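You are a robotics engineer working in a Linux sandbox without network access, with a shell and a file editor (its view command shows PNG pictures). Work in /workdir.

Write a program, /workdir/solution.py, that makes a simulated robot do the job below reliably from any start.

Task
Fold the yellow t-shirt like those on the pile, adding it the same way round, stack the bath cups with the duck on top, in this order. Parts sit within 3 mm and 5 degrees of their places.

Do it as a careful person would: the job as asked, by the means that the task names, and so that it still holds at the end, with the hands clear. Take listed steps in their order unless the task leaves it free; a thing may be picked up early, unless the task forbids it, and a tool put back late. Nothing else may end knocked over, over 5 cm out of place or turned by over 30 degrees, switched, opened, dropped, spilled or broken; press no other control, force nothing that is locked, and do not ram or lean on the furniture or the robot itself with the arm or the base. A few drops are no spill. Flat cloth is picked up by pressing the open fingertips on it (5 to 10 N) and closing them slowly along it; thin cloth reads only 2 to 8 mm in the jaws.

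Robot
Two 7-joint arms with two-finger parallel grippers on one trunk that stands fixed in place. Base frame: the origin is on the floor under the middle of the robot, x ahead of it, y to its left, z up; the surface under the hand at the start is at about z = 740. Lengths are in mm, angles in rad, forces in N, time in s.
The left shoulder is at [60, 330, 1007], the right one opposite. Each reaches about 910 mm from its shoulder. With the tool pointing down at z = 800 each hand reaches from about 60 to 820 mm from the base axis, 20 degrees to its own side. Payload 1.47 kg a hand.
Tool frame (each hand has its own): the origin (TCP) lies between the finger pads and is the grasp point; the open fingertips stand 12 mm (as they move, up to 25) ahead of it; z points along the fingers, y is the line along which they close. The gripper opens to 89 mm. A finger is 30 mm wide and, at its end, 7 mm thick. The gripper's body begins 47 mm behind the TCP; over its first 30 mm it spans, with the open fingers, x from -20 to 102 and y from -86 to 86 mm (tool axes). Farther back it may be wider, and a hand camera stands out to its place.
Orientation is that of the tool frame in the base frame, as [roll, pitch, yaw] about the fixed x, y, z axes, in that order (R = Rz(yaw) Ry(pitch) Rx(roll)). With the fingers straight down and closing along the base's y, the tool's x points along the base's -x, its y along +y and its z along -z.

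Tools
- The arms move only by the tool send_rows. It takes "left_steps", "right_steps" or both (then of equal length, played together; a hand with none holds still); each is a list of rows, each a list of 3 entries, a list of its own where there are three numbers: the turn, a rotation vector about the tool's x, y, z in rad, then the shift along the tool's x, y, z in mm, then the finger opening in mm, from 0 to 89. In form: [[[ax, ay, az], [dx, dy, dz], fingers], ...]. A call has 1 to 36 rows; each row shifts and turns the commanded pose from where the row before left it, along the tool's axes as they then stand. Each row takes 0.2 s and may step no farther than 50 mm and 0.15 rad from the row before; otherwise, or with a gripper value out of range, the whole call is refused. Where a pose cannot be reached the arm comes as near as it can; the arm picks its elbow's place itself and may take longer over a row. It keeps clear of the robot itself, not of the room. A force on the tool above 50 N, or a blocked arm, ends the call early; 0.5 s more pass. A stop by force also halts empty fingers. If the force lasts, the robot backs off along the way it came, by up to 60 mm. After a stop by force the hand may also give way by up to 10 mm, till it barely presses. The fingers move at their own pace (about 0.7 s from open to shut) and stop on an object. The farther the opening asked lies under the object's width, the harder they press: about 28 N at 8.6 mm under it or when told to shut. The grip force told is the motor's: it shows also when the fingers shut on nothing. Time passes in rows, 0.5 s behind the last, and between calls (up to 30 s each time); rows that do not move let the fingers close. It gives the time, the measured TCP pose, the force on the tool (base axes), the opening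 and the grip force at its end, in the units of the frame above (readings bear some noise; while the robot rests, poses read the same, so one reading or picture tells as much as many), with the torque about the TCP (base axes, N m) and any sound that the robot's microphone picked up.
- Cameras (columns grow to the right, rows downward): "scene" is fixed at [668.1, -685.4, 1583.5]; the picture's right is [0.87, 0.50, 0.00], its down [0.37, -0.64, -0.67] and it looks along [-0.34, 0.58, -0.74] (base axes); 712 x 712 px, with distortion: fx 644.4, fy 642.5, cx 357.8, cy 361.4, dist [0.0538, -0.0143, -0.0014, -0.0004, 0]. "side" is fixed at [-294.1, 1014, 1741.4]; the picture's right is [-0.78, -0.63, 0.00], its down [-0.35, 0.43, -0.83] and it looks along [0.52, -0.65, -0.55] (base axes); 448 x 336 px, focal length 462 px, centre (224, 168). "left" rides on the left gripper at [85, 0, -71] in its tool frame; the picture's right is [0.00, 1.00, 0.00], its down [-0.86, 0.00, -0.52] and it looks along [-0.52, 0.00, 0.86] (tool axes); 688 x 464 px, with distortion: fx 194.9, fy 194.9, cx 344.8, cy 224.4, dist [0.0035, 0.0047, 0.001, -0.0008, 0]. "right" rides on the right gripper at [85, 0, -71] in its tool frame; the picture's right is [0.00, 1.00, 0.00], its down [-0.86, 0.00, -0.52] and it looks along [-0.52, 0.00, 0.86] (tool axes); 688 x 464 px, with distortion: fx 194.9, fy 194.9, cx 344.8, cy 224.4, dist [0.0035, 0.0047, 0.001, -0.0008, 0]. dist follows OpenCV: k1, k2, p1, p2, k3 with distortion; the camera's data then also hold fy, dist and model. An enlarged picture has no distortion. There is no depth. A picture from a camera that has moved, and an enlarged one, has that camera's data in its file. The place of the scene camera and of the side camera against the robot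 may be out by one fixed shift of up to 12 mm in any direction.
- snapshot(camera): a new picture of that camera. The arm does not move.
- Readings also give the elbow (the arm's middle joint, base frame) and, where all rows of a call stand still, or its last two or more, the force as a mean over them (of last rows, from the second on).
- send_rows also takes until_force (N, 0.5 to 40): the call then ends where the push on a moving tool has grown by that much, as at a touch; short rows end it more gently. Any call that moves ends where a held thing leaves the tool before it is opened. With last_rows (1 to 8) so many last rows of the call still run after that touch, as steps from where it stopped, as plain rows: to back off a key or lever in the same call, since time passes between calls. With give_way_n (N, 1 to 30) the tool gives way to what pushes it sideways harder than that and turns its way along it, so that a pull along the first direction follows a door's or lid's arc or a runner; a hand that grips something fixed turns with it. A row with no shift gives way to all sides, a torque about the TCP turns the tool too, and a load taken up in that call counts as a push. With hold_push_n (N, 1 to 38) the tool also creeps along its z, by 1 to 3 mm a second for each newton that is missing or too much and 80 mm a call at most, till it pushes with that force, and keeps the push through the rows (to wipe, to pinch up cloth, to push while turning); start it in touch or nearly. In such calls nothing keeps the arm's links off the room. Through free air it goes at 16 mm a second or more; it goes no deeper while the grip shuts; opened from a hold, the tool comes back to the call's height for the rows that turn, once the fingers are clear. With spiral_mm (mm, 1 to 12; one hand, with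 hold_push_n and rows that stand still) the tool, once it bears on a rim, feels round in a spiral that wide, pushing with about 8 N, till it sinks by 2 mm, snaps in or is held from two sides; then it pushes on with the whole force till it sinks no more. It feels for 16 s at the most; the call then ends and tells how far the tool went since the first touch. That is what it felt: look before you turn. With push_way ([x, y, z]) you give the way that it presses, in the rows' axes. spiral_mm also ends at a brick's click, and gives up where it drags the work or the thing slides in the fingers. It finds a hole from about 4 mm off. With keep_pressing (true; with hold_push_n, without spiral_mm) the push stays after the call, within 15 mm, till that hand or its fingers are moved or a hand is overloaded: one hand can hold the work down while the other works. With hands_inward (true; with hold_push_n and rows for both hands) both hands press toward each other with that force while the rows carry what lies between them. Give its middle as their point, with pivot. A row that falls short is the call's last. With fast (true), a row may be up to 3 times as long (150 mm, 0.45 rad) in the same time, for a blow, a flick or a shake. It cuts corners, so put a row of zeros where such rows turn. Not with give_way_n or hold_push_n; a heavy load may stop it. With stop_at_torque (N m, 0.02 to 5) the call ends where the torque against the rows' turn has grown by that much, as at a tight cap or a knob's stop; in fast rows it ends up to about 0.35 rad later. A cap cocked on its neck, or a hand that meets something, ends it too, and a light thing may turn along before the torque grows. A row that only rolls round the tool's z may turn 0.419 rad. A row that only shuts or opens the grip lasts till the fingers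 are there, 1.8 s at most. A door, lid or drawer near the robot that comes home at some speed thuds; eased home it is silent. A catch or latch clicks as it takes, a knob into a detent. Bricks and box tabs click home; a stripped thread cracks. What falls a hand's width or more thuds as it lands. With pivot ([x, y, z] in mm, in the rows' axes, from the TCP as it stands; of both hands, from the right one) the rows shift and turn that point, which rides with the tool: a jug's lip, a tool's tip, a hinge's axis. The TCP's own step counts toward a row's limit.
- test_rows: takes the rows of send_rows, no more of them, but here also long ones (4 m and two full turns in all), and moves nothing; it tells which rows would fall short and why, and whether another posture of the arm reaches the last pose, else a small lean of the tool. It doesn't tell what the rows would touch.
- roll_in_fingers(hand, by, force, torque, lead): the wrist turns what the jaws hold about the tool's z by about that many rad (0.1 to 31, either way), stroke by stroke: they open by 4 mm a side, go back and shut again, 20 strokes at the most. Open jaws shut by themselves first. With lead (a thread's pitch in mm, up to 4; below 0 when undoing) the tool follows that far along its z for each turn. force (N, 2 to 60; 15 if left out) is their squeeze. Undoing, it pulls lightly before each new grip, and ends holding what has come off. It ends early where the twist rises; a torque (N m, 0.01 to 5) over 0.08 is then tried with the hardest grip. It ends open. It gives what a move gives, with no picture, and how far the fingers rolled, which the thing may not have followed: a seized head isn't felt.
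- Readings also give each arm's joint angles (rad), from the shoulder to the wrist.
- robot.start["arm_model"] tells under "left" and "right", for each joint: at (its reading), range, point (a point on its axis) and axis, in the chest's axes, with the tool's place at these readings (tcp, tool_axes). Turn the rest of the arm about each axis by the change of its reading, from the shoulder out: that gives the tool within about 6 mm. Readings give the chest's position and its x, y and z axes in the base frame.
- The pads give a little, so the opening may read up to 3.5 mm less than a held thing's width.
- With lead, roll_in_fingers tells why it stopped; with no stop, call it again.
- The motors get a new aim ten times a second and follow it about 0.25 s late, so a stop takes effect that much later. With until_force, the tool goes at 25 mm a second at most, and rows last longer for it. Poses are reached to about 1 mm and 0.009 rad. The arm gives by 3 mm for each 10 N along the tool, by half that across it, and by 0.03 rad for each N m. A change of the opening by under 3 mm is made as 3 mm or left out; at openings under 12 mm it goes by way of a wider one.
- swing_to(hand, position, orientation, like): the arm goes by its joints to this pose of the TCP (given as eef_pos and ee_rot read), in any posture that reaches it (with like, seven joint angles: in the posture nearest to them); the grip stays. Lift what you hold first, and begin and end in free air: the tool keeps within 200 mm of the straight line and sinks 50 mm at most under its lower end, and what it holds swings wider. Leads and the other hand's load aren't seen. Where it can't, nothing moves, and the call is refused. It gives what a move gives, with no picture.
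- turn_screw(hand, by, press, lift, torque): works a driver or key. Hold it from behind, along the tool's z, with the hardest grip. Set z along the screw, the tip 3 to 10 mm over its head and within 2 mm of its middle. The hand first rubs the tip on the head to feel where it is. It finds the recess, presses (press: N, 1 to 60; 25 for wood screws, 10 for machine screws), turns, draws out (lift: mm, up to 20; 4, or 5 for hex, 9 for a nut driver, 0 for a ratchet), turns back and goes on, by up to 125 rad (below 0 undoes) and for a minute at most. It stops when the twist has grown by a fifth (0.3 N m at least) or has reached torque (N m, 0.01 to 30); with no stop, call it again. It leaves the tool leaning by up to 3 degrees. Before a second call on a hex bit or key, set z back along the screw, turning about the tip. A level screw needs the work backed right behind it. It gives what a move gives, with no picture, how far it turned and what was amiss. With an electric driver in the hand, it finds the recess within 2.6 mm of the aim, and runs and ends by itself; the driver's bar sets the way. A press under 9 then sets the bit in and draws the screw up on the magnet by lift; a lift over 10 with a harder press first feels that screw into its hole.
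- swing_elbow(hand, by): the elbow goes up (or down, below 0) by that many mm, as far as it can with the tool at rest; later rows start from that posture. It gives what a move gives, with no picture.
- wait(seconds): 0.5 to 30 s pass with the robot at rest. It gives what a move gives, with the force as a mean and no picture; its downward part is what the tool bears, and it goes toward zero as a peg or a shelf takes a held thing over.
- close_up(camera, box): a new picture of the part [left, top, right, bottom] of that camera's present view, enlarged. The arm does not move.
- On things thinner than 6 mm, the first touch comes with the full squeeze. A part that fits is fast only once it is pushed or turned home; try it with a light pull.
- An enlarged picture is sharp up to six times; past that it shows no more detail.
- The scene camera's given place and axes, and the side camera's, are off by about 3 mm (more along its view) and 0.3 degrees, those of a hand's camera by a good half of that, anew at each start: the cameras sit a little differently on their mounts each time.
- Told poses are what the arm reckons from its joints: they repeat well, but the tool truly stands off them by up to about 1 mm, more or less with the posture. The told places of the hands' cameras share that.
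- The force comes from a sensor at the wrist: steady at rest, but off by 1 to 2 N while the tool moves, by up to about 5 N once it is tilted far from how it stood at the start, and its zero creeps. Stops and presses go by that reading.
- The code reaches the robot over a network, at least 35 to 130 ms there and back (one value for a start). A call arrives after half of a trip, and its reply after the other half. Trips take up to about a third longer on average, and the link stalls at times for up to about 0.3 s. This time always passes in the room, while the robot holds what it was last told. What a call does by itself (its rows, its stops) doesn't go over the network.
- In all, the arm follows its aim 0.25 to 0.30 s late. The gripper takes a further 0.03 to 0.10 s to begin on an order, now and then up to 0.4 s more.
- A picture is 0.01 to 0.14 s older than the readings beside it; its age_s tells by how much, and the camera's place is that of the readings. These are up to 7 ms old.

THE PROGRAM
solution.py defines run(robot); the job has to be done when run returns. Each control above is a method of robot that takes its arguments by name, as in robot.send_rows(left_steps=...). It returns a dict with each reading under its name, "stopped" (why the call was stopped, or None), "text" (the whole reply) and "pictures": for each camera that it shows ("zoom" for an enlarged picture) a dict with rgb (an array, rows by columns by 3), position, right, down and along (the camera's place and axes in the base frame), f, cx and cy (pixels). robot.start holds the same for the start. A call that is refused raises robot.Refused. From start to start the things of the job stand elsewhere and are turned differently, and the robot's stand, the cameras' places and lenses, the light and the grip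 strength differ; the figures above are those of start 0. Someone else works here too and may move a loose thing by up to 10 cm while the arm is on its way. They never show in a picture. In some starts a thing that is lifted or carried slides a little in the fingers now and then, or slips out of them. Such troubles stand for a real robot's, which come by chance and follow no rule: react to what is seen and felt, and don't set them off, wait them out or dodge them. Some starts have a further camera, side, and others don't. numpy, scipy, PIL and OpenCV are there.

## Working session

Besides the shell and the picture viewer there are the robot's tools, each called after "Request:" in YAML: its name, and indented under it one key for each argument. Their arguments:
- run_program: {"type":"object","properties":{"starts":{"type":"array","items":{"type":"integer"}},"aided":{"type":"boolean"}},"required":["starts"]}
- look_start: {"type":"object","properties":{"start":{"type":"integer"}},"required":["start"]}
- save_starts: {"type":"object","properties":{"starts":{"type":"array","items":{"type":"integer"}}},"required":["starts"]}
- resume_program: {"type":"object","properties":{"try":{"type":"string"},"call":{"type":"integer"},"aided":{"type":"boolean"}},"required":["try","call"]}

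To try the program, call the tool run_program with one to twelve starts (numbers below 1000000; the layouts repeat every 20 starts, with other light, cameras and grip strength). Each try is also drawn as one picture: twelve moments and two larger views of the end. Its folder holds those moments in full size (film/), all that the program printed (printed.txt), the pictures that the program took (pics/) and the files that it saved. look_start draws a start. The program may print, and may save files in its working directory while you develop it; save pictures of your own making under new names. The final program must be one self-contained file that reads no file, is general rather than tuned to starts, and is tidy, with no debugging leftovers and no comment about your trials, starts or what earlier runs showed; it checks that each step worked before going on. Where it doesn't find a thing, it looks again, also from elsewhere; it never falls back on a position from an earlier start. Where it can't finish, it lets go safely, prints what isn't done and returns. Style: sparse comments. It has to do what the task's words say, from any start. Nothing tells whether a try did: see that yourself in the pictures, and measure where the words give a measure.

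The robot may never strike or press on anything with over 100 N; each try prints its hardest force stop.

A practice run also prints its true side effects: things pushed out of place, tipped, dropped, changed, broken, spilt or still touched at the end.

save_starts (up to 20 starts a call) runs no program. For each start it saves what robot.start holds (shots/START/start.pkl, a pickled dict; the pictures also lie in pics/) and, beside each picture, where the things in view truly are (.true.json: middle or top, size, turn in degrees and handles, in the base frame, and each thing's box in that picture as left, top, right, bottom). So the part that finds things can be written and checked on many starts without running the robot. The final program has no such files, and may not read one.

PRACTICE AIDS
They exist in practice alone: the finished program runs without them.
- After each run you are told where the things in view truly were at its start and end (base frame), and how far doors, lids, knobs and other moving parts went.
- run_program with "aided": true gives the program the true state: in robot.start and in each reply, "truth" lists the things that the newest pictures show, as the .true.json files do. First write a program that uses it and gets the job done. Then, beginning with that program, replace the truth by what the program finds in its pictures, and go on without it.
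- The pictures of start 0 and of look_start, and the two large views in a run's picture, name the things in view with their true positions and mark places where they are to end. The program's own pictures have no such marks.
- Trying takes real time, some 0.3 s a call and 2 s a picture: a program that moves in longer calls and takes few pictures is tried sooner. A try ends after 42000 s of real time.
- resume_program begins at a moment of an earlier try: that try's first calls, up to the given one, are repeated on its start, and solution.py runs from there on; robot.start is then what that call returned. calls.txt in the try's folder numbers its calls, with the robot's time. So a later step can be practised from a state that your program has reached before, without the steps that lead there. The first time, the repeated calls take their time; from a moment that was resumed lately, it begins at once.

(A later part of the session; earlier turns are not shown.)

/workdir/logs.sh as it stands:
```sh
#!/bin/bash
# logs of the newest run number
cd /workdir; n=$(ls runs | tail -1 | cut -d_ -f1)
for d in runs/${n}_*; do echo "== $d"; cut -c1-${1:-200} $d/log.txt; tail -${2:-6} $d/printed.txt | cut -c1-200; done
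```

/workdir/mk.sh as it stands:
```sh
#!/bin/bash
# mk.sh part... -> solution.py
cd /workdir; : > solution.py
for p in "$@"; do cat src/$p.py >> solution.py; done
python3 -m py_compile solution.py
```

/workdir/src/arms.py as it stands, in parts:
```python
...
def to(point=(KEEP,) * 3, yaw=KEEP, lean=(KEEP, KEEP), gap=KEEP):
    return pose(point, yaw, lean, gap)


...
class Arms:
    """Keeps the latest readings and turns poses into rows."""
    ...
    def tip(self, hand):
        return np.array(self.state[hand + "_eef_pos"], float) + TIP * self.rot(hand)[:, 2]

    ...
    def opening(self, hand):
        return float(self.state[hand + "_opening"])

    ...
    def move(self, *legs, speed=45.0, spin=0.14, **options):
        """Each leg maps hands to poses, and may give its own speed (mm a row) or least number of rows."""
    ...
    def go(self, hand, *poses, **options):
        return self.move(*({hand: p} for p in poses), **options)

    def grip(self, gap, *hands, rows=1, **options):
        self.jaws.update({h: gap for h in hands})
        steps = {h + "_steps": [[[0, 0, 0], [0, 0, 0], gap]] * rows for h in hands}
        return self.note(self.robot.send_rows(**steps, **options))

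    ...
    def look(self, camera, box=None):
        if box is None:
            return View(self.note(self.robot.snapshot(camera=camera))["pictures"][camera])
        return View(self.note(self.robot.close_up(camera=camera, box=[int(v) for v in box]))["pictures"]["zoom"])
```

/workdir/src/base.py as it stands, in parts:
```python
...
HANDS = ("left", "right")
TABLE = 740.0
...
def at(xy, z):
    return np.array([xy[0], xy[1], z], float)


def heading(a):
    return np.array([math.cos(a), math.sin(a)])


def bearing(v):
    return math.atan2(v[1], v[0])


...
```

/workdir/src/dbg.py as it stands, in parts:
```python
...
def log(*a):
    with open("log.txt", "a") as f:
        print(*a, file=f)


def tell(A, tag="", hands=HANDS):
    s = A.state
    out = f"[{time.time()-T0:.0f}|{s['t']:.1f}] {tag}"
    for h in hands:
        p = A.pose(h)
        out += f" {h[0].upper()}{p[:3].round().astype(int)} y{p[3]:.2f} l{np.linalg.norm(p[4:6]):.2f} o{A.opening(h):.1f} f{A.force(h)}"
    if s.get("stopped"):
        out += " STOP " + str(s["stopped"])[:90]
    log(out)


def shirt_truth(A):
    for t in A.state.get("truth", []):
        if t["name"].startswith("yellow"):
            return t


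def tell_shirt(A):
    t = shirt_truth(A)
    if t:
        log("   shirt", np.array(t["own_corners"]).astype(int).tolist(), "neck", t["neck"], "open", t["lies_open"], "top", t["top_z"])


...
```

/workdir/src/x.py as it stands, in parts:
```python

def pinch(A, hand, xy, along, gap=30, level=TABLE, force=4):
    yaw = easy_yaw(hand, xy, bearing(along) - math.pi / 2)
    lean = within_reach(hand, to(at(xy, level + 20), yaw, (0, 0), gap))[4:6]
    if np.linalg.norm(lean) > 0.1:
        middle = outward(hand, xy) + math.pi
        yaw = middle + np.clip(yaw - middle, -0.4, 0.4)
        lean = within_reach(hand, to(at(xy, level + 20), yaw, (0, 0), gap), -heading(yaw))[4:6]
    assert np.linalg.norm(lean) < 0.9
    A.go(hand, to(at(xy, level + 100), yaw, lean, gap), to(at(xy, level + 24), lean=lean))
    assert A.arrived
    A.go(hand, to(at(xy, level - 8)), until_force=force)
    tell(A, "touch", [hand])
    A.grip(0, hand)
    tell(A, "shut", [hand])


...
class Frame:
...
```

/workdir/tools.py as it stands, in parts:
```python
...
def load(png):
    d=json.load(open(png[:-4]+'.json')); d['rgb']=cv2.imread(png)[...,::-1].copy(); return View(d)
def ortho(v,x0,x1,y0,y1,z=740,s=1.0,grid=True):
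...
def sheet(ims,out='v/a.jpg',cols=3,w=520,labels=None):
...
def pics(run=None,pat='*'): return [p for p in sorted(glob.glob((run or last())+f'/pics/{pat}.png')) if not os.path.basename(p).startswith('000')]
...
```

View /workdir/v/a.jpg

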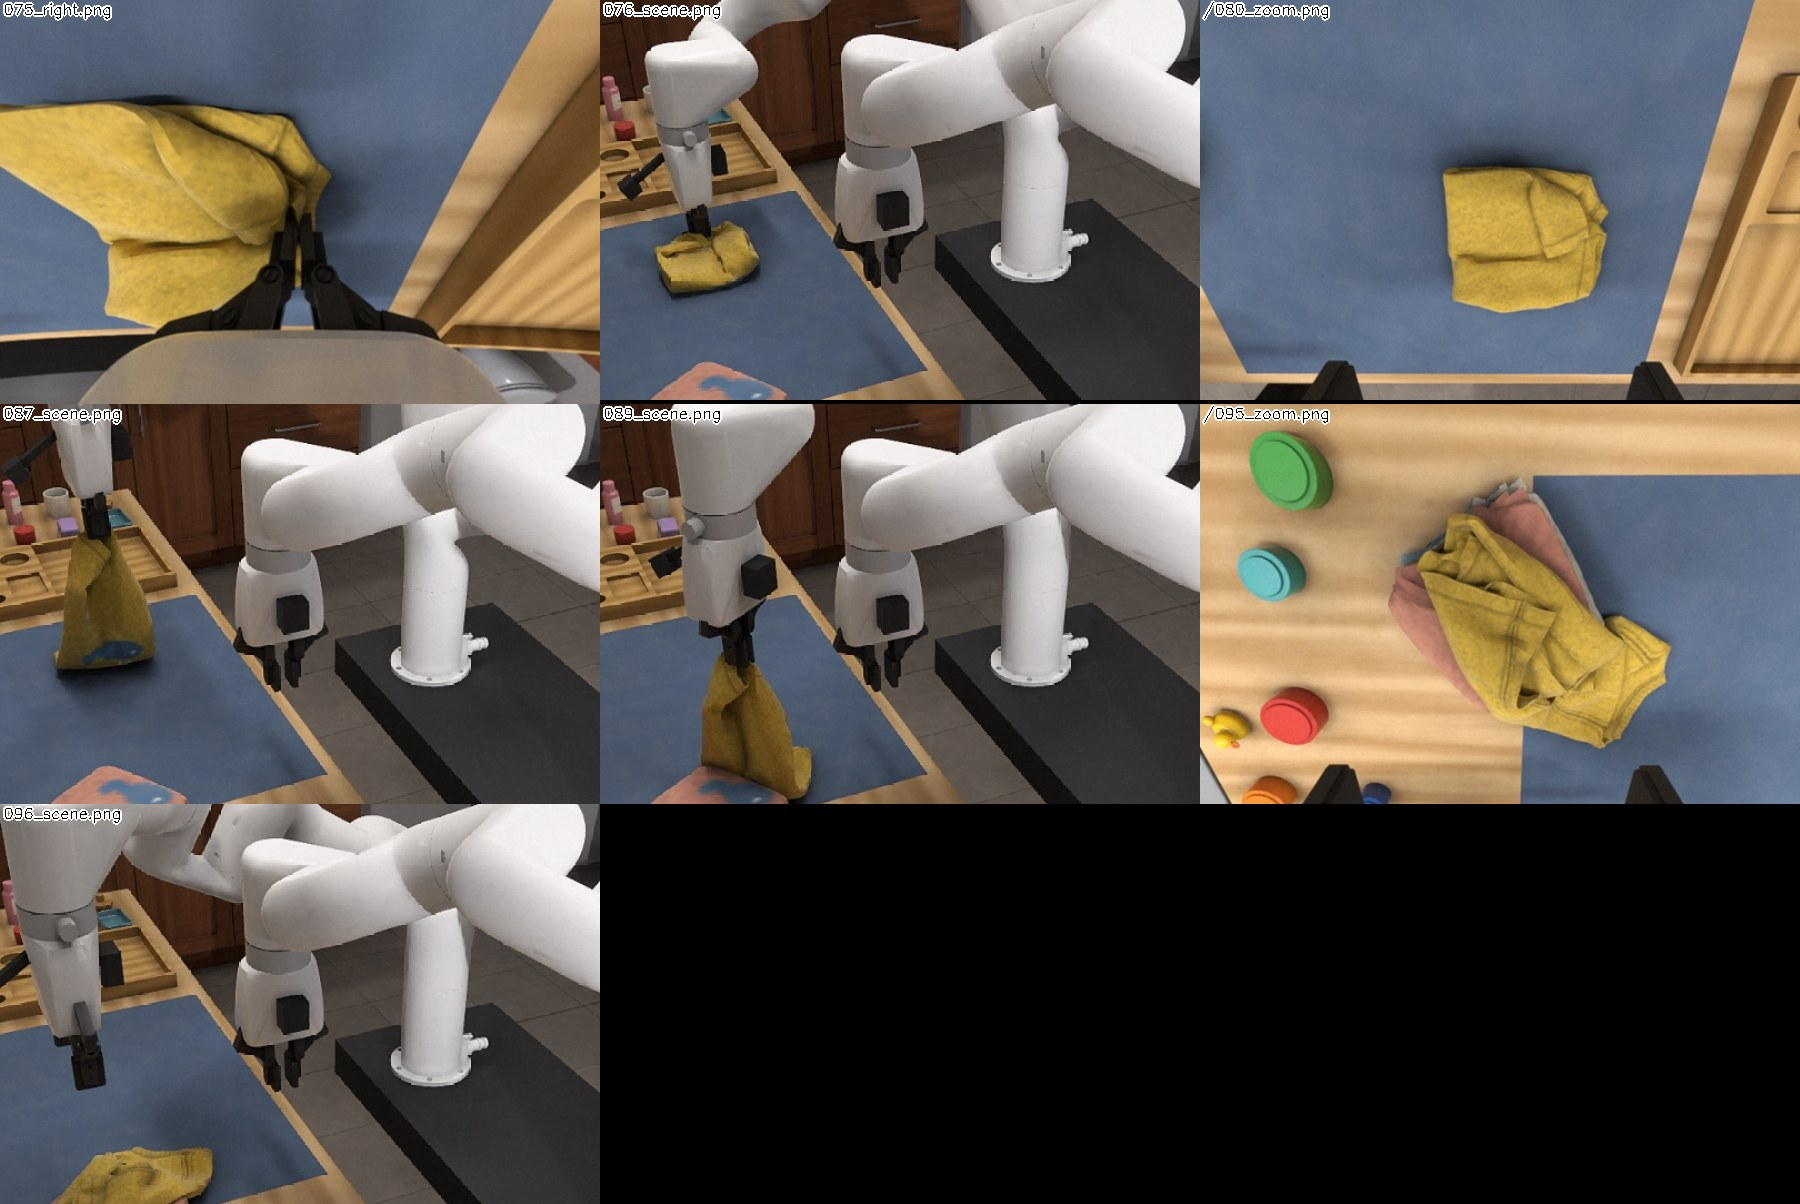

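```bash
cd /workdir
python3 - <<'E'
import pickle
s=pickle.load(open('shots/0/start.pkl','rb'))
for h in('left','right'):
    m=s['arm_model'][h]
    print(h, m if not isinstance(m,dict) else {k:v for k,v in m.items()})
s=open('src/x.py').read()
s=s.replace('''def pinch(A, hand, xy, along, gap=30, level=TABLE, force=4):''','''def pinch_as(A, hand, xy, yaw, lean, gap=30, level=TABLE, force=4):
    A.go(hand, to(at(xy, level + 100), yaw, lean, gap), to(at(xy, level + 30), lean=lean))
    assert A.arrived
    A.go(hand, to(at(xy, level - 8)), until_force=force)
    tell(A, "touch", [hand])
    A.grip(0, hand)
    tell(A, "shut", [hand])


def pinch(A, hand, xy, along, gap=30, level=TABLE, force=4):''')
open('src/x.py','w').write(s)
E
cat > src/e.py <<'E'


def run(robot):
    A = Arms(robot)
    F = Frame((517, -622), (6, 322))
    A.go("right", to((640, -400, 900)))
    pinch_as(A, "left", F(-50, 331), math.pi, (0.3, 0))
    pinch_as(A, "right", F(60, 333), math.pi, (-0.15, 0))
    l, r = A.tip("left"), A.tip("right")
    def two(y, z):
        return {"left": to((l[0] - 8, y, z), lean=(0.3, 0)), "right": to((r[0] - 8, y, z))}
    A.move(two(-300, 790), two(-280, 850), two(-205, 895))
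    tell(A, "up"); tell_shirt(A)
    A.look("left"); A.look("scene"); tell_shirt(A)
    A.move(two(-290, 890), two(-350, 865), two(-390, 825))
    tell(A, "over")
    A.look("scene")
    A.grip(20, *HANDS)
    A.move(two(-400, 870), {"left": to((380, -150, 900), lean=(0, 0)), "right": to((570, -370, 1000), math.pi, (0, 0), 89)})
    A.look("right", [170, 50, 520, 280]); A.look("scene")
    tell(A, "end"); tell_shirt(A)
E
./mk.sh base arms dbg x e
```

```text
left {'at': [-0.64647, 0.13701, -0.05934, 1.78233, 0.0096, 1.22417, 2.43247], 'range': [[-3.05433, 3.05433], [-2.02458, 2.05949], [-3.05433, 3.05433], [-0.05236, 3.15905], [-3.05433, 3.05433], [-1.65806, 3.10669], [-3.05433, 3.05433]], 'point': [[60.0, 330.0, 0.0], [60.0, 330.0, 0.0], [91.9, 354.1, 290.3], [131.5, 387.9, 283.1], [396.5, 614.0, 239.0], [396.5, 614.0, 239.0], [454.2, 663.3, 141.9]], 'axis': [[0.0, 0.0, -1.0], [-0.6024, 0.7982, 0.0], [-0.109, -0.0823, -0.9906], [-0.6483, 0.7613, 0.0081], [-0.7138, -0.6115, 0.3413], [-0.6508, 0.7592, -0.001], [0.0007, 0.0019, 1.0]], 'slides': [False, False, False, False, False, False, False], 'tcp': [454.0, 663.0, -7.9], 'tool_axes': [[-1.0, 0.0004, 0.0007], [0.0004, 1.0, -0.0019], [-0.0007, -0.0019, -1.0]]}
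right {'at': [1.47027, -0.69359, -1.01037, 2.22285, -0.58503, 1.3734, -2.4281], 'range': [[-3.05433, 3.05433], [-2.02458, 2.05949], [-3.05433, 3.05433], [-0.05236, 3.15905], [-3.05433, 3.05433], [-1.65806, 3.10669], [-3.05433, 3.05433]], 'point': [[60.0, -330.0, 0.0], [60.0, -330.0, 0.0], [41.2, -516.4, 225.3], [87.6, -499.5, 243.1], [379.1, -303.8, 239.2], [379.1, -303.8, 239.2], [436.6, -254.1, 142.2]], 'axis': [[0.0, 0.0, 1.0], [-0.9949, 0.1004, 0.0], [-0.0642, -0.6361, 0.7689], [-0.4635, 0.7014, 0.5415], [0.7414, 0.6416, -0.1964], [-0.6544, 0.7562, 0.0001], [-0.0002, -0.0001, -1.0]], 'slides': [False, False, False, False, False, False, False], 'tcp': [436.5, -254.1, -7.6], 'tool_axes': [[-1.0, 0.0001, 0.0002], [0.0001, 1.0, -0.0001], [-0.0002, -0.0001, -1.0]]}
```

Request:
resume_program:
  try: "016_start11"
  call: 48
  aided: true

```text
start 11: the program ran to its end; ended at 130 s after 16 calls; force stops 0; side effects: none; picture: runs/018_start11/film.png
truly, at the start (base frame, mm): yellow t-shirt middle [412.0, -392.0, 773.0], its own corners (two of the hem, then the upper outer ends) [[467.0, -362.0, 742.0], [420.0, -375.0, 742.0], [335.0, -342.0, 744.0], [445.0, -494.0, 741.0]], the middle of its top edge [334.0, -435.0, 750.0], 24% lying open; orange bath cup middle [364.0, 208.0, 756.0], turned 72.0 degrees; green bath cup middle [740.0, 58.0, 756.0], turned 74.0 degrees; teal bath cup middle [661.0, 102.0, 756.0], turned 116.0 degrees; blue bath cup middle [361.0, 62.0, 756.0], turned 74.0 degrees; purple bath cup middle [684.0, 219.0, 756.0], turned 127.0 degrees; toy duck middle [483.0, 220.0, 760.0], turned -49.0 degrees; red bath cup middle [500.0, 130.0, 756.0], turned 90.0 degrees; folded pink t-shirt middle [629.0, -114.0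, 790.0], turned -54.0 degrees; folded cream t-shirt middle [633.0, -121.0, 770.0], turned -53.0 degrees; folded blue t-shirt middle [634.0, -113.0, 750.0], turned -56.0 degrees; red square bottle middle [485.0, 525.0, 792.0], turned -87.0 degrees
truly, at the end (base frame, mm): yellow t-shirt middle [513.0, -354.0, 754.0], its own corners (two of the hem, then the upper outer ends) [[462.0, -432.0, 754.0], [551.0, -448.0, 757.0], [485.0, -362.0, 751.0], [569.0, -364.0, 754.0]], the middle of its top edge [505.0, -445.0, 742.0], 28% lying open; orange bath cup middle [364.0, 208.0, 756.0], turned 72.0 degrees; green bath cup middle [740.0, 58.0, 756.0], turned 74.0 degrees; teal bath cup middle [661.0, 102.0, 756.0], turned 116.0 degrees; blue bath cup middle [361.0, 62.0, 756.0], turned 74.0 degrees; purple bath cup middle [684.0, 219.0, 756.0], turned 127.0 degrees; toy duck middle [483.0, 220.0, 760.0], turned -49.0 degrees; folded pink t-shirt middle [627.0, -114.0, 790.0], turned -56.0 degrees; folded cream t-shirt middle [635.0, -119.0, 770.0], turned -53.0 degrees; folded blue t-shirt middle [635.0, -112.0, 750.0], turned -56.0 degrees; red bath cup middle [500.0, 130.0, 756.0], turned 90.0 degrees; green flannel middle [892.0, -464.0, 762.0], its own corners [[977.0, -437.0, 744.0], [895.0, -491.0, 743.0], [961.0, -499.0, 761.0], [804.0, -338.0, 745.0]], 23% lying open
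```

```bash
cd /workdir; ./logs.sh 220 3; cat >> tools.py <<'E'
def tail(n,cols=3,w=560,crop=(40,400,60,600),run=None):
    ps=pics(run)[-n:]
    ims=[load(p).rgb for p in ps]
    ims=[i[crop[0]:crop[1],crop[2]:crop[3]] if 'scene' in p else i for i,p in zip(ims,ps)]
    sheet(ims,cols=cols,w=w,labels=[os.path.basename(p)[:-4] for p in ps])
E
python3 -c "
from tools import *
tail(5)"
```

```text
== runs/018_start11
[13|109.6] touch L[ 473 -290  747] y3.14 l0.30 o29.9 f[0.  0.6 1.3] STOP stopped in row 1 (left hand): the force on the tool changed by as much as was asked; the c
[22|110.8] shut L[ 473 -290  747] y3.14 l0.30 o2.4 f[-0.4 -0.4  1.9]
[51|114.7] touch R[ 583 -290  745] y3.14 l0.15 o29.9 f[-0.1  0.3  2. ] STOP stopped in row 1 (right hand): the force on the tool changed by as much as was asked; the 
[105|120.3] shut R[ 583 -290  745] y3.15 l0.15 o3.1 f[-0.4  0.5  1.8]
[128|122.9] up L[ 465 -205  895] y3.14 l0.30 o2.4 f[-0.2  0.6 -0.2] R[ 576 -206  895] y3.14 l0.15 o2.7 f[-0.5 -0.1  0.2]
   shirt [[480, -205, 899], [549, -199, 895], [486, -362, 753], [569, -364, 758]] neck [506.0, -446.0, 742.0] open 0.4 top 907.0
   shirt [[480, -205, 899], [549, -199, 895], [486, -362, 753], [569, -364, 758]] neck [506.0, -446.0, 742.0] open 0.4 top 907.0
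[154|125.7] over L[ 466 -390  827] y3.14 l0.55 o2.4 f[0.2 1.8 0. ] R[ 576 -388  826] y3.14 l0.15 o2.7 f[-0.3  0.1  0.2]
[169|130.1] end L[ 379 -151  901] y3.14 l0.01 o19.7 f[ 0.1 -0.1  0.1] R[ 569 -370 1000] y3.14 l0.00 o88.7 f[-0.4  0.1  0.1]
   shirt [[462, -432, 754], [551, -448, 757], [485, -362, 751], [569, -364, 754]] neck [505.0, -445.0, 742.0] open 0.28 top 783.0
```

View /workdir/v/a.jpg

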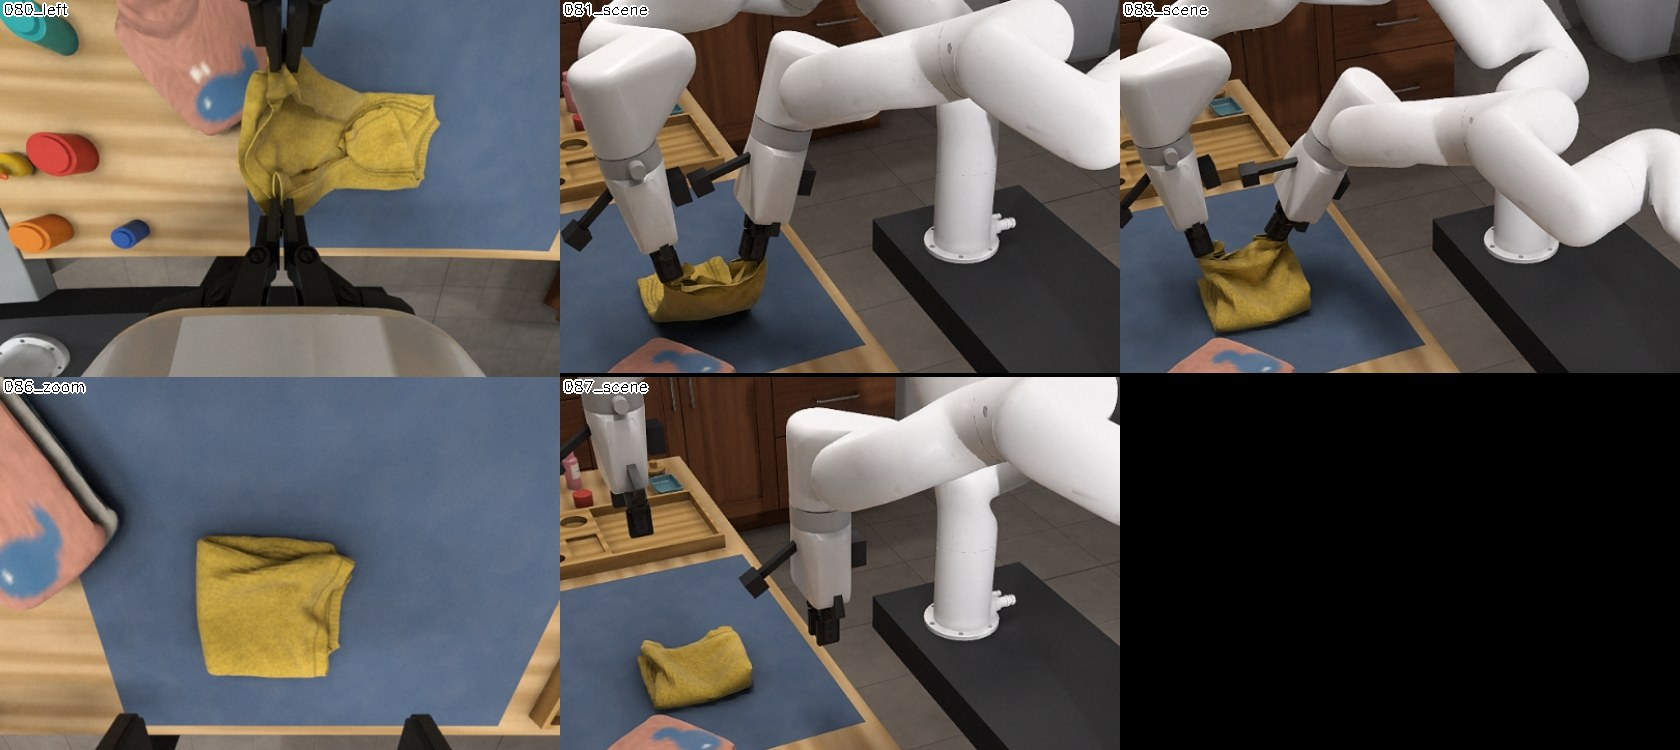

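```bash
cd /workdir; tail -1 runs/018_start11/calls.txt; python3 - <<'E'
s=open('src/dbg.py').read()
s=s.replace('''def shirt_truth''','''def joints(A):
    log("   q", *[np.round(A.state[h + "_joint angles"], 2).tolist() for h in HANDS])


def shirt_truth''')
open('src/dbg.py','w').write(s)
from tools import *
v=load(pics()[-2]); 
sheet([ortho(v,400,640,-490,-250,z=758,s=0.5)],cols=1,w=480)
E
cat > src/e.py <<'E'


def run(robot):
    A = Arms(robot)
    joints(A)
    A.go("right", to((640, -330, 900)))
    pinch_as(A, "left", (470, -299), math.pi, (0.3, 0), 46, force=5)
    pinch_as(A, "right", (578, -299), math.pi, (-0.15, 0), 46, force=5)
    l, r = A.tip("left"), A.tip("right")
    w = np.linalg.norm((l - r)[:2])
    def two(p, z, a):
        e = heading(a)
        return {"left": to(at(p - e * w / 2, z), a + math.pi, 0.3 * e), "right": to(at(p + e * w / 2, z), a + math.pi, -0.15 * e)}
    m = (l + r)[:2] / 2
    d = heading(math.radians(34)); c = np.array([629, -115]); a = bearing(d) - math.pi / 2
    A.move(two(m + (0, -25), 830, 0), two(m + (0, -90), 900, 0), two(m + (0, -110), 990, 0))
    A.look("left"); A.look("scene"); tell_shirt(A); joints(A)
    A.move(two(c + 100 * d, 1000, a), two(c + 100 * d, 960, a))
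    tell(A, "over"); A.look("scene"); tell_shirt(A); joints(A)
    A.move(two(c + 40 * d, 935, a), two(c - 35 * d, 875, a), two(c - 75 * d, 816, a))
    tell(A, "down"); A.look("scene"); joints(A)
    A.grip(24, *HANDS)
    A.move(two(c - 90 * d, 830, a), two(c - 90 * d, 900, a), {"left": to((380, 100, 950), lean=(0, 0)), "right": to(at(c + (30, 0), 1020), math.pi, (0, 0), 89)})
    A.look("right", [220, 70, 470, 270]); A.look("scene")
    tell(A, "end"); tell_shirt(A)
E
./mk.sh base arms dbg x e
```

```text
64 130.3 s snapshot
```

View /workdir/v/a.jpg

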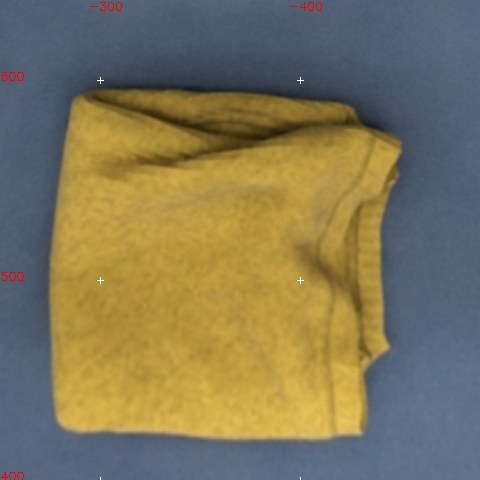

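```bash
cd /workdir; sed -i 's/(470, -299)/(458, -293)/; s/(578, -299)/(568, -299)/' src/e.py; ./mk.sh base arms dbg x e
```

```text
(no output)
```

Request:
resume_program:
  try: "018_start11"
  call: 64
  aided: true

```text
start 11: the program ran to its end; ended at 158 s after 18 calls; force stops 0; side effects: none; picture: runs/019_start11/film.png
truly, at the start (base frame, mm): yellow t-shirt middle [412.0, -392.0, 773.0], its own corners (two of the hem, then the upper outer ends) [[467.0, -362.0, 742.0], [420.0, -375.0, 742.0], [335.0, -342.0, 744.0], [445.0, -494.0, 741.0]], the middle of its top edge [334.0, -435.0, 750.0], 24% lying open; orange bath cup middle [364.0, 208.0, 756.0], turned 72.0 degrees; green bath cup middle [740.0, 58.0, 756.0], turned 74.0 degrees; teal bath cup middle [661.0, 102.0, 756.0], turned 116.0 degrees; blue bath cup middle [361.0, 62.0, 756.0], turned 74.0 degrees; purple bath cup middle [684.0, 219.0, 756.0], turned 127.0 degrees; toy duck middle [483.0, 220.0, 760.0], turned -49.0 degrees; red bath cup middle [500.0, 130.0, 756.0], turned 90.0 degrees; folded pink t-shirt middle [629.0, -114.0, 790.0], turned -54.0 degrees; folded cream t-shirt middle [633.0, -121.0, 770.0], turned -53.0 degrees; folded blue t-shirt middle [634.0, -113.0, 750.0], turned -56.0 degrees; red square bottle middle [485.0, 525.0, 792.0], turned -87.0 degrees
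truly, at the end (base frame, mm): yellow t-shirt middle [614.0, -76.0, 818.0], its own corners (two of the hem, then the upper outer ends) [[609.0, -52.0, 805.0], [720.0, -84.0, 801.0], [670.0, 9.0, 746.0], [645.0, -82.0, 835.0]], the middle of its top edge [664.0, -25.0, 802.0], 22% lying open; orange bath cup middle [364.0, 208.0, 756.0], turned 72.0 degrees; green bath cup middle [740.0, 58.0, 756.0], turned 74.0 degrees; teal bath cup middle [661.0, 102.0, 756.0], turned 116.0 degrees; blue bath cup middle [361.0, 62.0, 756.0], turned 74.0 degrees; purple bath cup middle [684.0, 219.0, 756.0], turned 127.0 degrees; toy duck middle [483.0, 220.0, 760.0], turned -49.0 degrees; red bath cup middle [500.0, 130.0, 756.0], turned 90.0 degrees; folded pink t-shirt middle [627.0, -114.0, 790.0], turned -56.0 degrees; folded cream t-shirt middle [635.0, -119.0, 770.0], turned -53.0 degrees; folded blue t-shirt middle [635.0, -112.0, 750.0], turned -56.0 degrees
```

```bash
cd /workdir; ./logs.sh 220 3; python3 -c "
from tools import *
tail(6,crop=(130,490,60,600))"
```

```text
== runs/019_start11
   q [0.9, 0.39, 0.11, 1.65, -0.05, 1.1, 1.01] [1.85, -0.57, -1.59, 1.72, -0.58, 1.44, 0.34]
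[223|136.4] touch L[ 459 -294  749] y3.15 l0.30 o45.6 f[-0.6  1.1  2. ] STOP stopped in row 1 (left hand): the force on the tool changed by as much as was asked; the c
[242|138.2] shut L[ 459 -293  749] y3.15 l0.30 o6.8 f[-0.5  1.   3.4]
[272|140.9] touch R[ 568 -299  771] y3.14 l0.15 o45.6 f[-0.1 -0.8  2.4] STOP stopped in row 1 (right hand): the force on the tool changed by as much as was asked (hand
[294|142.9] shut R[ 569 -298  771] y3.14 l0.15 o0.0 f[-0.7 -0.2  2.8]
   shirt [[466, -451, 878], [533, -401, 811], [457, -348, 769], [503, -377, 893]] neck [477.0, -413.0, 824.0] open 0.14 top 1014.0
   q [1.18, 0.93, -0.06, 0.81, -0.35, 0.81, 1.31] [2.03, -0.65, -1.77, 1.52, -0.6, 1.63, 0.27]
[362|149.2] over L[681 -14 960] y2.16 l0.30 o6.5 f[ 0.7  0.5 -0.4] R[ 744 -107  959] y2.16 l0.21 o0.0 f[-0.3  0.1 -0.5]
   shirt [[655, -24, 838], [726, -64, 771], [710, 5, 741], [734, -40, 857]] neck [695.0, -29.0, 794.0] open 0.13 top 982.0
   q [0.26, 0.65, 0.3, 1.2, -0.04, 1.05, -0.48] [3.06, -1.02, -2.16, 0.74, -0.69, 1.46, 1.49]
[395|152.1] down L[ 536 -110  816] y2.16 l0.30 o6.5 f[1.1 0.5 1.9] R[ 598 -202  816] y2.17 l0.15 o0.0 f[-0.2  0.1 -0.1]
   q [0.48, 0.56, 0.28, 1.79, -0.13, 0.53, -0.18] [2.45, -0.8, -2.06, 1.76, -0.63, 1.09, 1.56]
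[430|157.8] end L[381 100 950] y2.16 l0.00 o23.5 f[ 0.2 -0.4 -0.1] R[ 660 -116 1020] y3.14 l0.00 o88.7 f[-0.5 -0.1 -0.2]
   shirt [[609, -52, 805], [720, -84, 801], [670, 9, 746], [645, -82, 835]] neck [664.0, -25.0, 802.0] open 0.22 top 851.0
```

View /workdir/v/a.jpg

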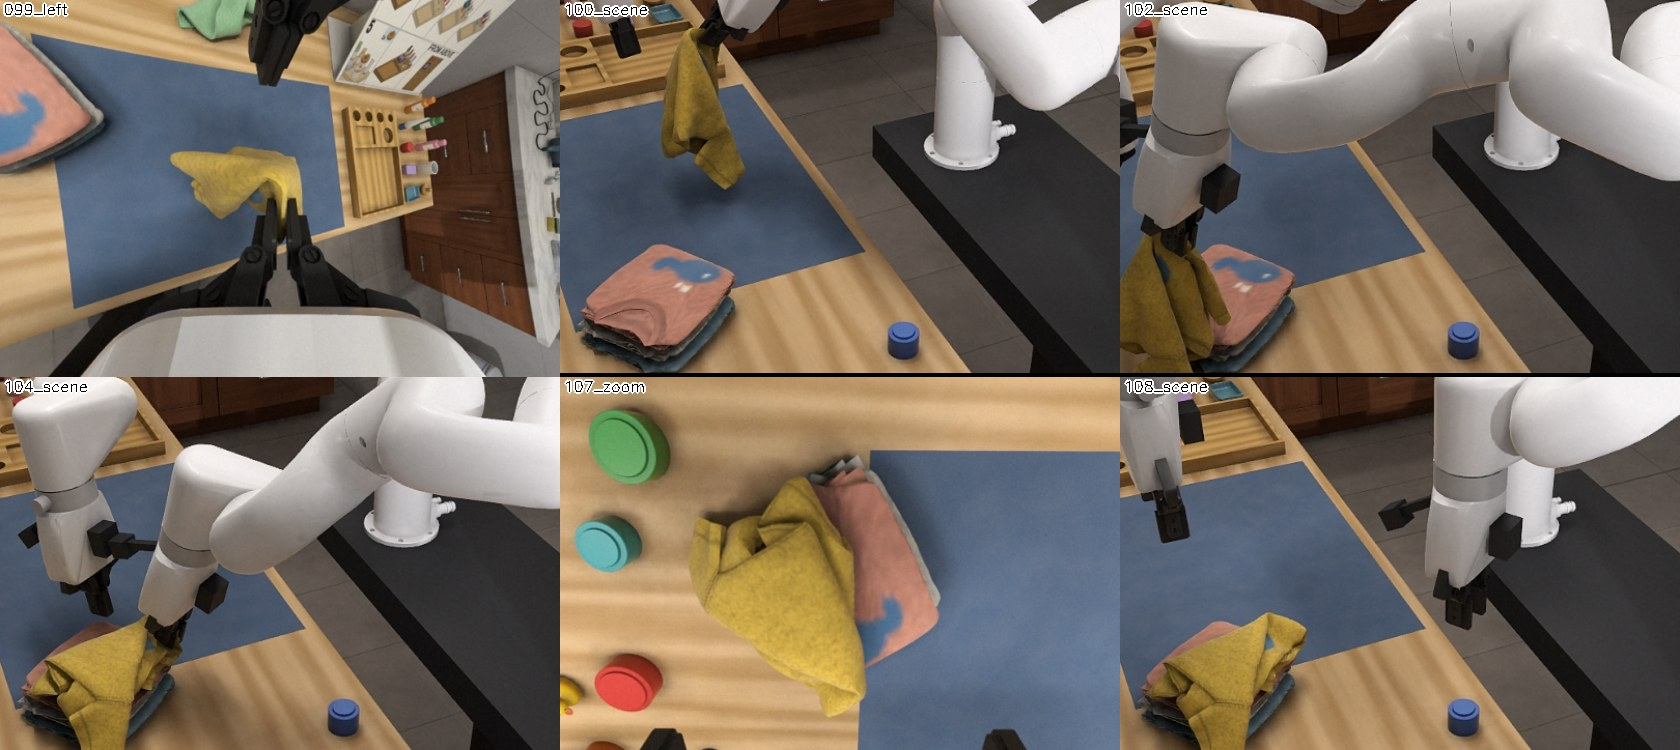

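```bash
cd /workdir; python3 - <<'E'
s=open('src/dbg.py').read()
s=s.replace('''out += " STOP " + str(s["stopped"])[:90]''','''text = str(s["stopped"])
        out += " touch" if "as much as was asked;" in text else " STOP " + text[:260]''')
open('src/dbg.py','w').write(s)
s=open('src/e.py').read()
s=s.replace('(458, -293)','(450, -293)').replace('(568, -299)','(574, -299)').replace('(0.3, 0)','(0.42, 0)').replace('(-0.15, 0)','(-0.2, 0)').replace('0.3 * e','0.42 * e').replace('-0.15 * e','-0.2 * e')
s=s.replace('    l, r = A.tip','    assert A.opening("right") > 2\n    l, r = A.tip')
open('src/e.py','w').write(s)
E
./mk.sh base arms dbg x e
```

```text
(no output)
```

Request:
resume_program:
  try: "018_start11"
  call: 64
  aided: true

```text
start 11: the program ran to its end; ended at 163 s after 18 calls; force stops 0; side effects: none; picture: runs/020_start11/film.png
truly, at the start (base frame, mm): yellow t-shirt middle [412.0, -392.0, 773.0], its own corners (two of the hem, then the upper outer ends) [[467.0, -362.0, 742.0], [420.0, -375.0, 742.0], [335.0, -342.0, 744.0], [445.0, -494.0, 741.0]], the middle of its top edge [334.0, -435.0, 750.0], 24% lying open; orange bath cup middle [364.0, 208.0, 756.0], turned 72.0 degrees; green bath cup middle [740.0, 58.0, 756.0], turned 74.0 degrees; teal bath cup middle [661.0, 102.0, 756.0], turned 116.0 degrees; blue bath cup middle [361.0, 62.0, 756.0], turned 74.0 degrees; purple bath cup middle [684.0, 219.0, 756.0], turned 127.0 degrees; toy duck middle [483.0, 220.0, 760.0], turned -49.0 degrees; red bath cup middle [500.0, 130.0, 756.0], turned 90.0 degrees; folded pink t-shirt middle [629.0, -114.0, 790.0], turned -54.0 degrees; folded cream t-shirt middle [633.0, -121.0, 770.0], turned -53.0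 degrees; folded blue t-shirt middle [634.0, -113.0, 750.0], turned -56.0 degrees; red square bottle middle [485.0, 525.0, 792.0], turned -87.0 degrees
truly, at the end (base frame, mm): yellow t-shirt middle [603.0, -140.0, 817.0], its own corners (two of the hem, then the upper outer ends) [[608.0, -71.0, 805.0], [661.0, -174.0, 802.0], [610.0, -102.0, 815.0], [645.0, -168.0, 818.0]], the middle of its top edge [695.0, -87.0, 802.0], 29% lying open; orange bath cup middle [364.0, 208.0, 756.0], turned 72.0 degrees; green bath cup middle [740.0, 58.0, 756.0], turned 74.0 degrees; teal bath cup middle [661.0, 102.0, 756.0], turned 116.0 degrees; blue bath cup middle [361.0, 62.0, 756.0], turned 74.0 degrees; purple bath cup middle [684.0, 219.0, 756.0], turned 127.0 degrees; toy duck middle [483.0, 220.0, 760.0], turned -49.0 degrees; red bath cup middle [500.0, 130.0, 756.0], turned 90.0 degrees; folded pink t-shirt middle [627.0, -114.0, 790.0], turned -56.0 degrees; folded cream t-shirt middle [635.0, -119.0, 770.0], turned -53.0 degrees; folded blue t-shirt middle [635.0, -112.0, 750.0], turned -56.0 degrees
```

```bash
cd /workdir; ./logs.sh 320 3; python3 -c "
from tools import *
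tail(6,crop=(130,490,60,600))"
```

```text
== runs/020_start11
   q [0.9, 0.39, 0.11, 1.65, -0.05, 1.1, 1.01] [1.85, -0.57, -1.59, 1.72, -0.58, 1.44, 0.34]
[21|137.1] touch L[ 450 -294  747] y3.15 l0.41 o45.6 f[-0.3  0.7  1.3] touch
[67|142.7] shut L[ 450 -294  748] y3.15 l0.42 o8.5 f[-0.8  1.3  3.3]
[105|147.1] touch R[ 575 -298  747] y3.14 l0.20 o45.9 f[ 0.  -0.1  2.6] touch
[120|148.3] shut R[ 574 -299  747] y3.14 l0.20 o6.5 f[-0.5 -0.1  3.9]
   shirt [[468, -442, 876], [571, -449, 858], [489, -407, 918], [567, -419, 925]] neck [517.0, -405.0, 830.0] open 0.12 top 1017.0
   q [1.23, 0.95, -0.1, 0.78, -0.44, 0.85, 1.39] [2.15, -0.7, -1.84, 1.4, -0.62, 1.72, 0.26]
[181|154.6] over L[678  -8 958] y2.17 l0.42 o6.1 f[ 1.   1.1 -0.3] R[ 748 -111  960] y2.16 l0.26 o6.1 f[-0.4 -0.4 -0.6]
   shirt [[674, -28, 835], [734, -128, 821], [708, -37, 885], [743, -107, 888]] neck [738.0, -53.0, 802.0] open 0.1 top 984.0
   q [0.18, 0.54, 0.35, 1.43, 0.04, 0.83, -0.55] [3.0, -1.01, -2.15, 0.79, -0.63, 1.4, 1.47]
[217|157.5] down L[ 533 -105  816] y2.16 l0.43 o6.1 f[0.9 1.2 1.4] R[ 601 -208  817] y2.16 l0.20 o6.1 f[-0.2  0.   1.2]
   q [0.43, 0.5, 0.3, 1.95, -0.07, 0.3, -0.25] [2.45, -0.82, -2.07, 1.72, -0.57, 1.11, 1.52]
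[250|163.0] end L[381  99 951] y2.16 l0.01 o24.1 f[ 0.1 -0.2 -0.2] R[ 659 -115 1019] y3.14 l0.00 o88.7 f[-0.5  0.2  0.1]
   shirt [[608, -71, 805], [661, -174, 802], [610, -102, 815], [645, -168, 818]] neck [695.0, -87.0, 802.0] open 0.29 top 845.0
```

View /workdir/v/a.jpg

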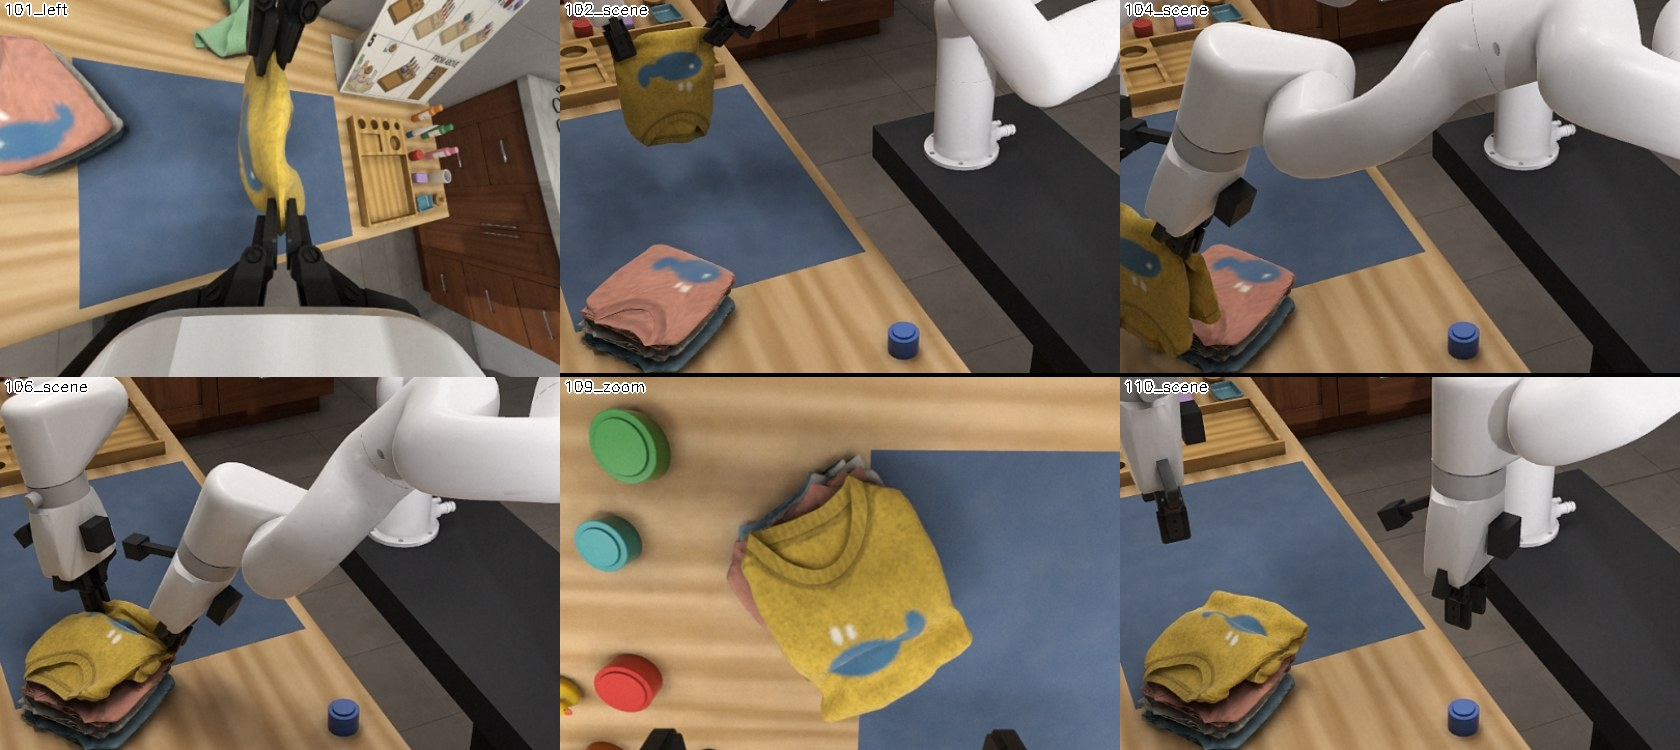

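```bash
cd /workdir
tail -1 runs/020_start11/calls.txt; cat > src/e.py <<'E'


def run(robot):
    A = Arms(robot)
    d = heading(math.radians(34)); c = np.array([605, -138]); e = heading(math.radians(-56))
    for b, a in ((-62, -25), (-62, 25), (-15, -25), (-15, 25), (35, -25), (35, 25)):
        p = c + b * d + a * e
        A.go("right", to(at(p, 865), math.radians(34) + math.pi, (0, 0), 50), to(at(p, 835)))
        A.go("right", to(at(p, 795)), until_force=8)
        tell(A, "press", ["right"])
        A.go("right", to(at(p, 865)))
        A.look("side"); tell_shirt(A)
    A.go("right", to(at(c + (50, 20), 1020), math.pi, (0, 0), 89))
    A.look("right", [220, 70, 470, 270]); A.look("scene", [100, 280, 320, 480]); tell_shirt(A)
E
./mk.sh base arms dbg x e
```

```text
82 163.1 s snapshot
```

Request:
resume_program:
  try: "020_start11"
  call: 82
  aided: true

```text
start 11: the program ran to its end; ended at 194 s after 27 calls; force stops 0; side effects: none; picture: runs/021_start11/film.png
truly, at the start (base frame, mm): yellow t-shirt middle [412.0, -392.0, 773.0], its own corners (two of the hem, then the upper outer ends) [[467.0, -362.0, 742.0], [420.0, -375.0, 742.0], [335.0, -342.0, 744.0], [445.0, -494.0, 741.0]], the middle of its top edge [334.0, -435.0, 750.0], 24% lying open; orange bath cup middle [364.0, 208.0, 756.0], turned 72.0 degrees; green bath cup middle [740.0, 58.0, 756.0], turned 74.0 degrees; teal bath cup middle [661.0, 102.0, 756.0], turned 116.0 degrees; blue bath cup middle [361.0, 62.0, 756.0], turned 74.0 degrees; purple bath cup middle [684.0, 219.0, 756.0], turned 127.0 degrees; toy duck middle [483.0, 220.0, 760.0], turned -49.0 degrees; red bath cup middle [500.0, 130.0, 756.0], turned 90.0 degrees; folded pink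 t-shirt middle [629.0, -114.0, 790.0], turned -54.0 degrees; folded cream t-shirt middle [633.0, -121.0, 770.0], turned -53.0 degrees; folded blue t-shirt middle [634.0, -113.0, 750.0], turned -56.0 degrees; red square bottle middle [485.0, 525.0, 792.0], turned -87.0 degrees
truly, at the end (base frame, mm): yellow t-shirt middle [601.0, -143.0, 811.0], its own corners (two of the hem, then the upper outer ends) [[610.0, -68.0, 805.0], [660.0, -176.0, 802.0], [609.0, -102.0, 812.0], [645.0, -170.0, 814.0]], the middle of its top edge [697.0, -88.0, 802.0], 31% lying open; orange bath cup middle [364.0, 208.0, 756.0], turned 72.0 degrees; green bath cup middle [740.0, 58.0, 756.0], turned 74.0 degrees; teal bath cup middle [661.0, 102.0, 756.0], turned 116.0 degrees; blue bath cup middle [361.0, 62.0, 756.0], turned 74.0 degrees; purple bath cup middle [684.0, 219.0, 756.0], turned 127.0 degrees; toy duck middle [483.0, 220.0, 760.0], turned -49.0 degrees; red bath cup middle [500.0, 130.0, 756.0], turned 90.0 degrees; folded pink t-shirt middle [627.0, -114.0, 790.0], turned -56.0 degrees; folded cream t-shirt middle [635.0, -119.0, 770.0], turned -53.0 degrees; folded blue t-shirt middle [635.0, -112.0, 750.0], turned -56.0 degrees
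```

```bash
cd /workdir; ./logs.sh 130 3; python3 -c "
from tools import *
tail(2,cols=2)"
```

```text
== runs/021_start11
[286|167.2] press R[ 540 -151  807] y3.74 l0.00 o49.6 f[-0.3 -0.3  3.7] touch
   shirt [[609, -71, 805], [661, -175, 802], [610, -102, 815], [645, -168, 818]] neck [695.0, -87.0, 802.0] open 0.3 top 839.0
[316|172.9] press R[ 568 -192  805] y3.73 l0.01 o49.6 f[-1.3 -0.6  3.5] touch
   shirt [[608, -71, 805], [661, -174, 802], [610, -102, 815], [645, -168, 818]] neck [695.0, -88.0, 802.0] open 0.3 top 837.0
[348|177.3] press R[ 579 -126  809] y3.74 l0.00 o49.6 f[-0.6  0.   3.5] touch
   shirt [[610, -69, 806], [662, -174, 802], [609, -102, 812], [644, -168, 818]] neck [695.0, -87.0, 802.0] open 0.31 top 835.0
[381|181.9] press R[ 608 -167  809] y3.74 l0.01 o49.6 f[-1.3 -0.4  4. ] touch
   shirt [[610, -69, 806], [661, -175, 802], [608, -102, 812], [645, -170, 817]] neck [695.0, -90.0, 802.0] open 0.31 top 832.0
[407|186.6] press R[621 -97 808] y3.74 l0.00 o49.6 f[-0.8 -0.7  3.2] touch
   shirt [[610, -68, 805], [661, -175, 802], [608, -102, 812], [645, -169, 817]] neck [696.0, -88.0, 802.0] open 0.31 top 833.0
[437|191.3] press R[ 648 -138  808] y3.74 l0.01 o49.6 f[-0.2 -0.4  3.2] touch
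   shirt [[610, -68, 805], [660, -176, 802], [609, -102, 812], [645, -170, 814]] neck [697.0, -88.0, 802.0] open 0.31 top 831.0
   shirt [[610, -68, 805], [660, -176, 802], [609, -102, 812], [645, -170, 814]] neck [697.0, -88.0, 802.0] open 0.31 top 831.0
```

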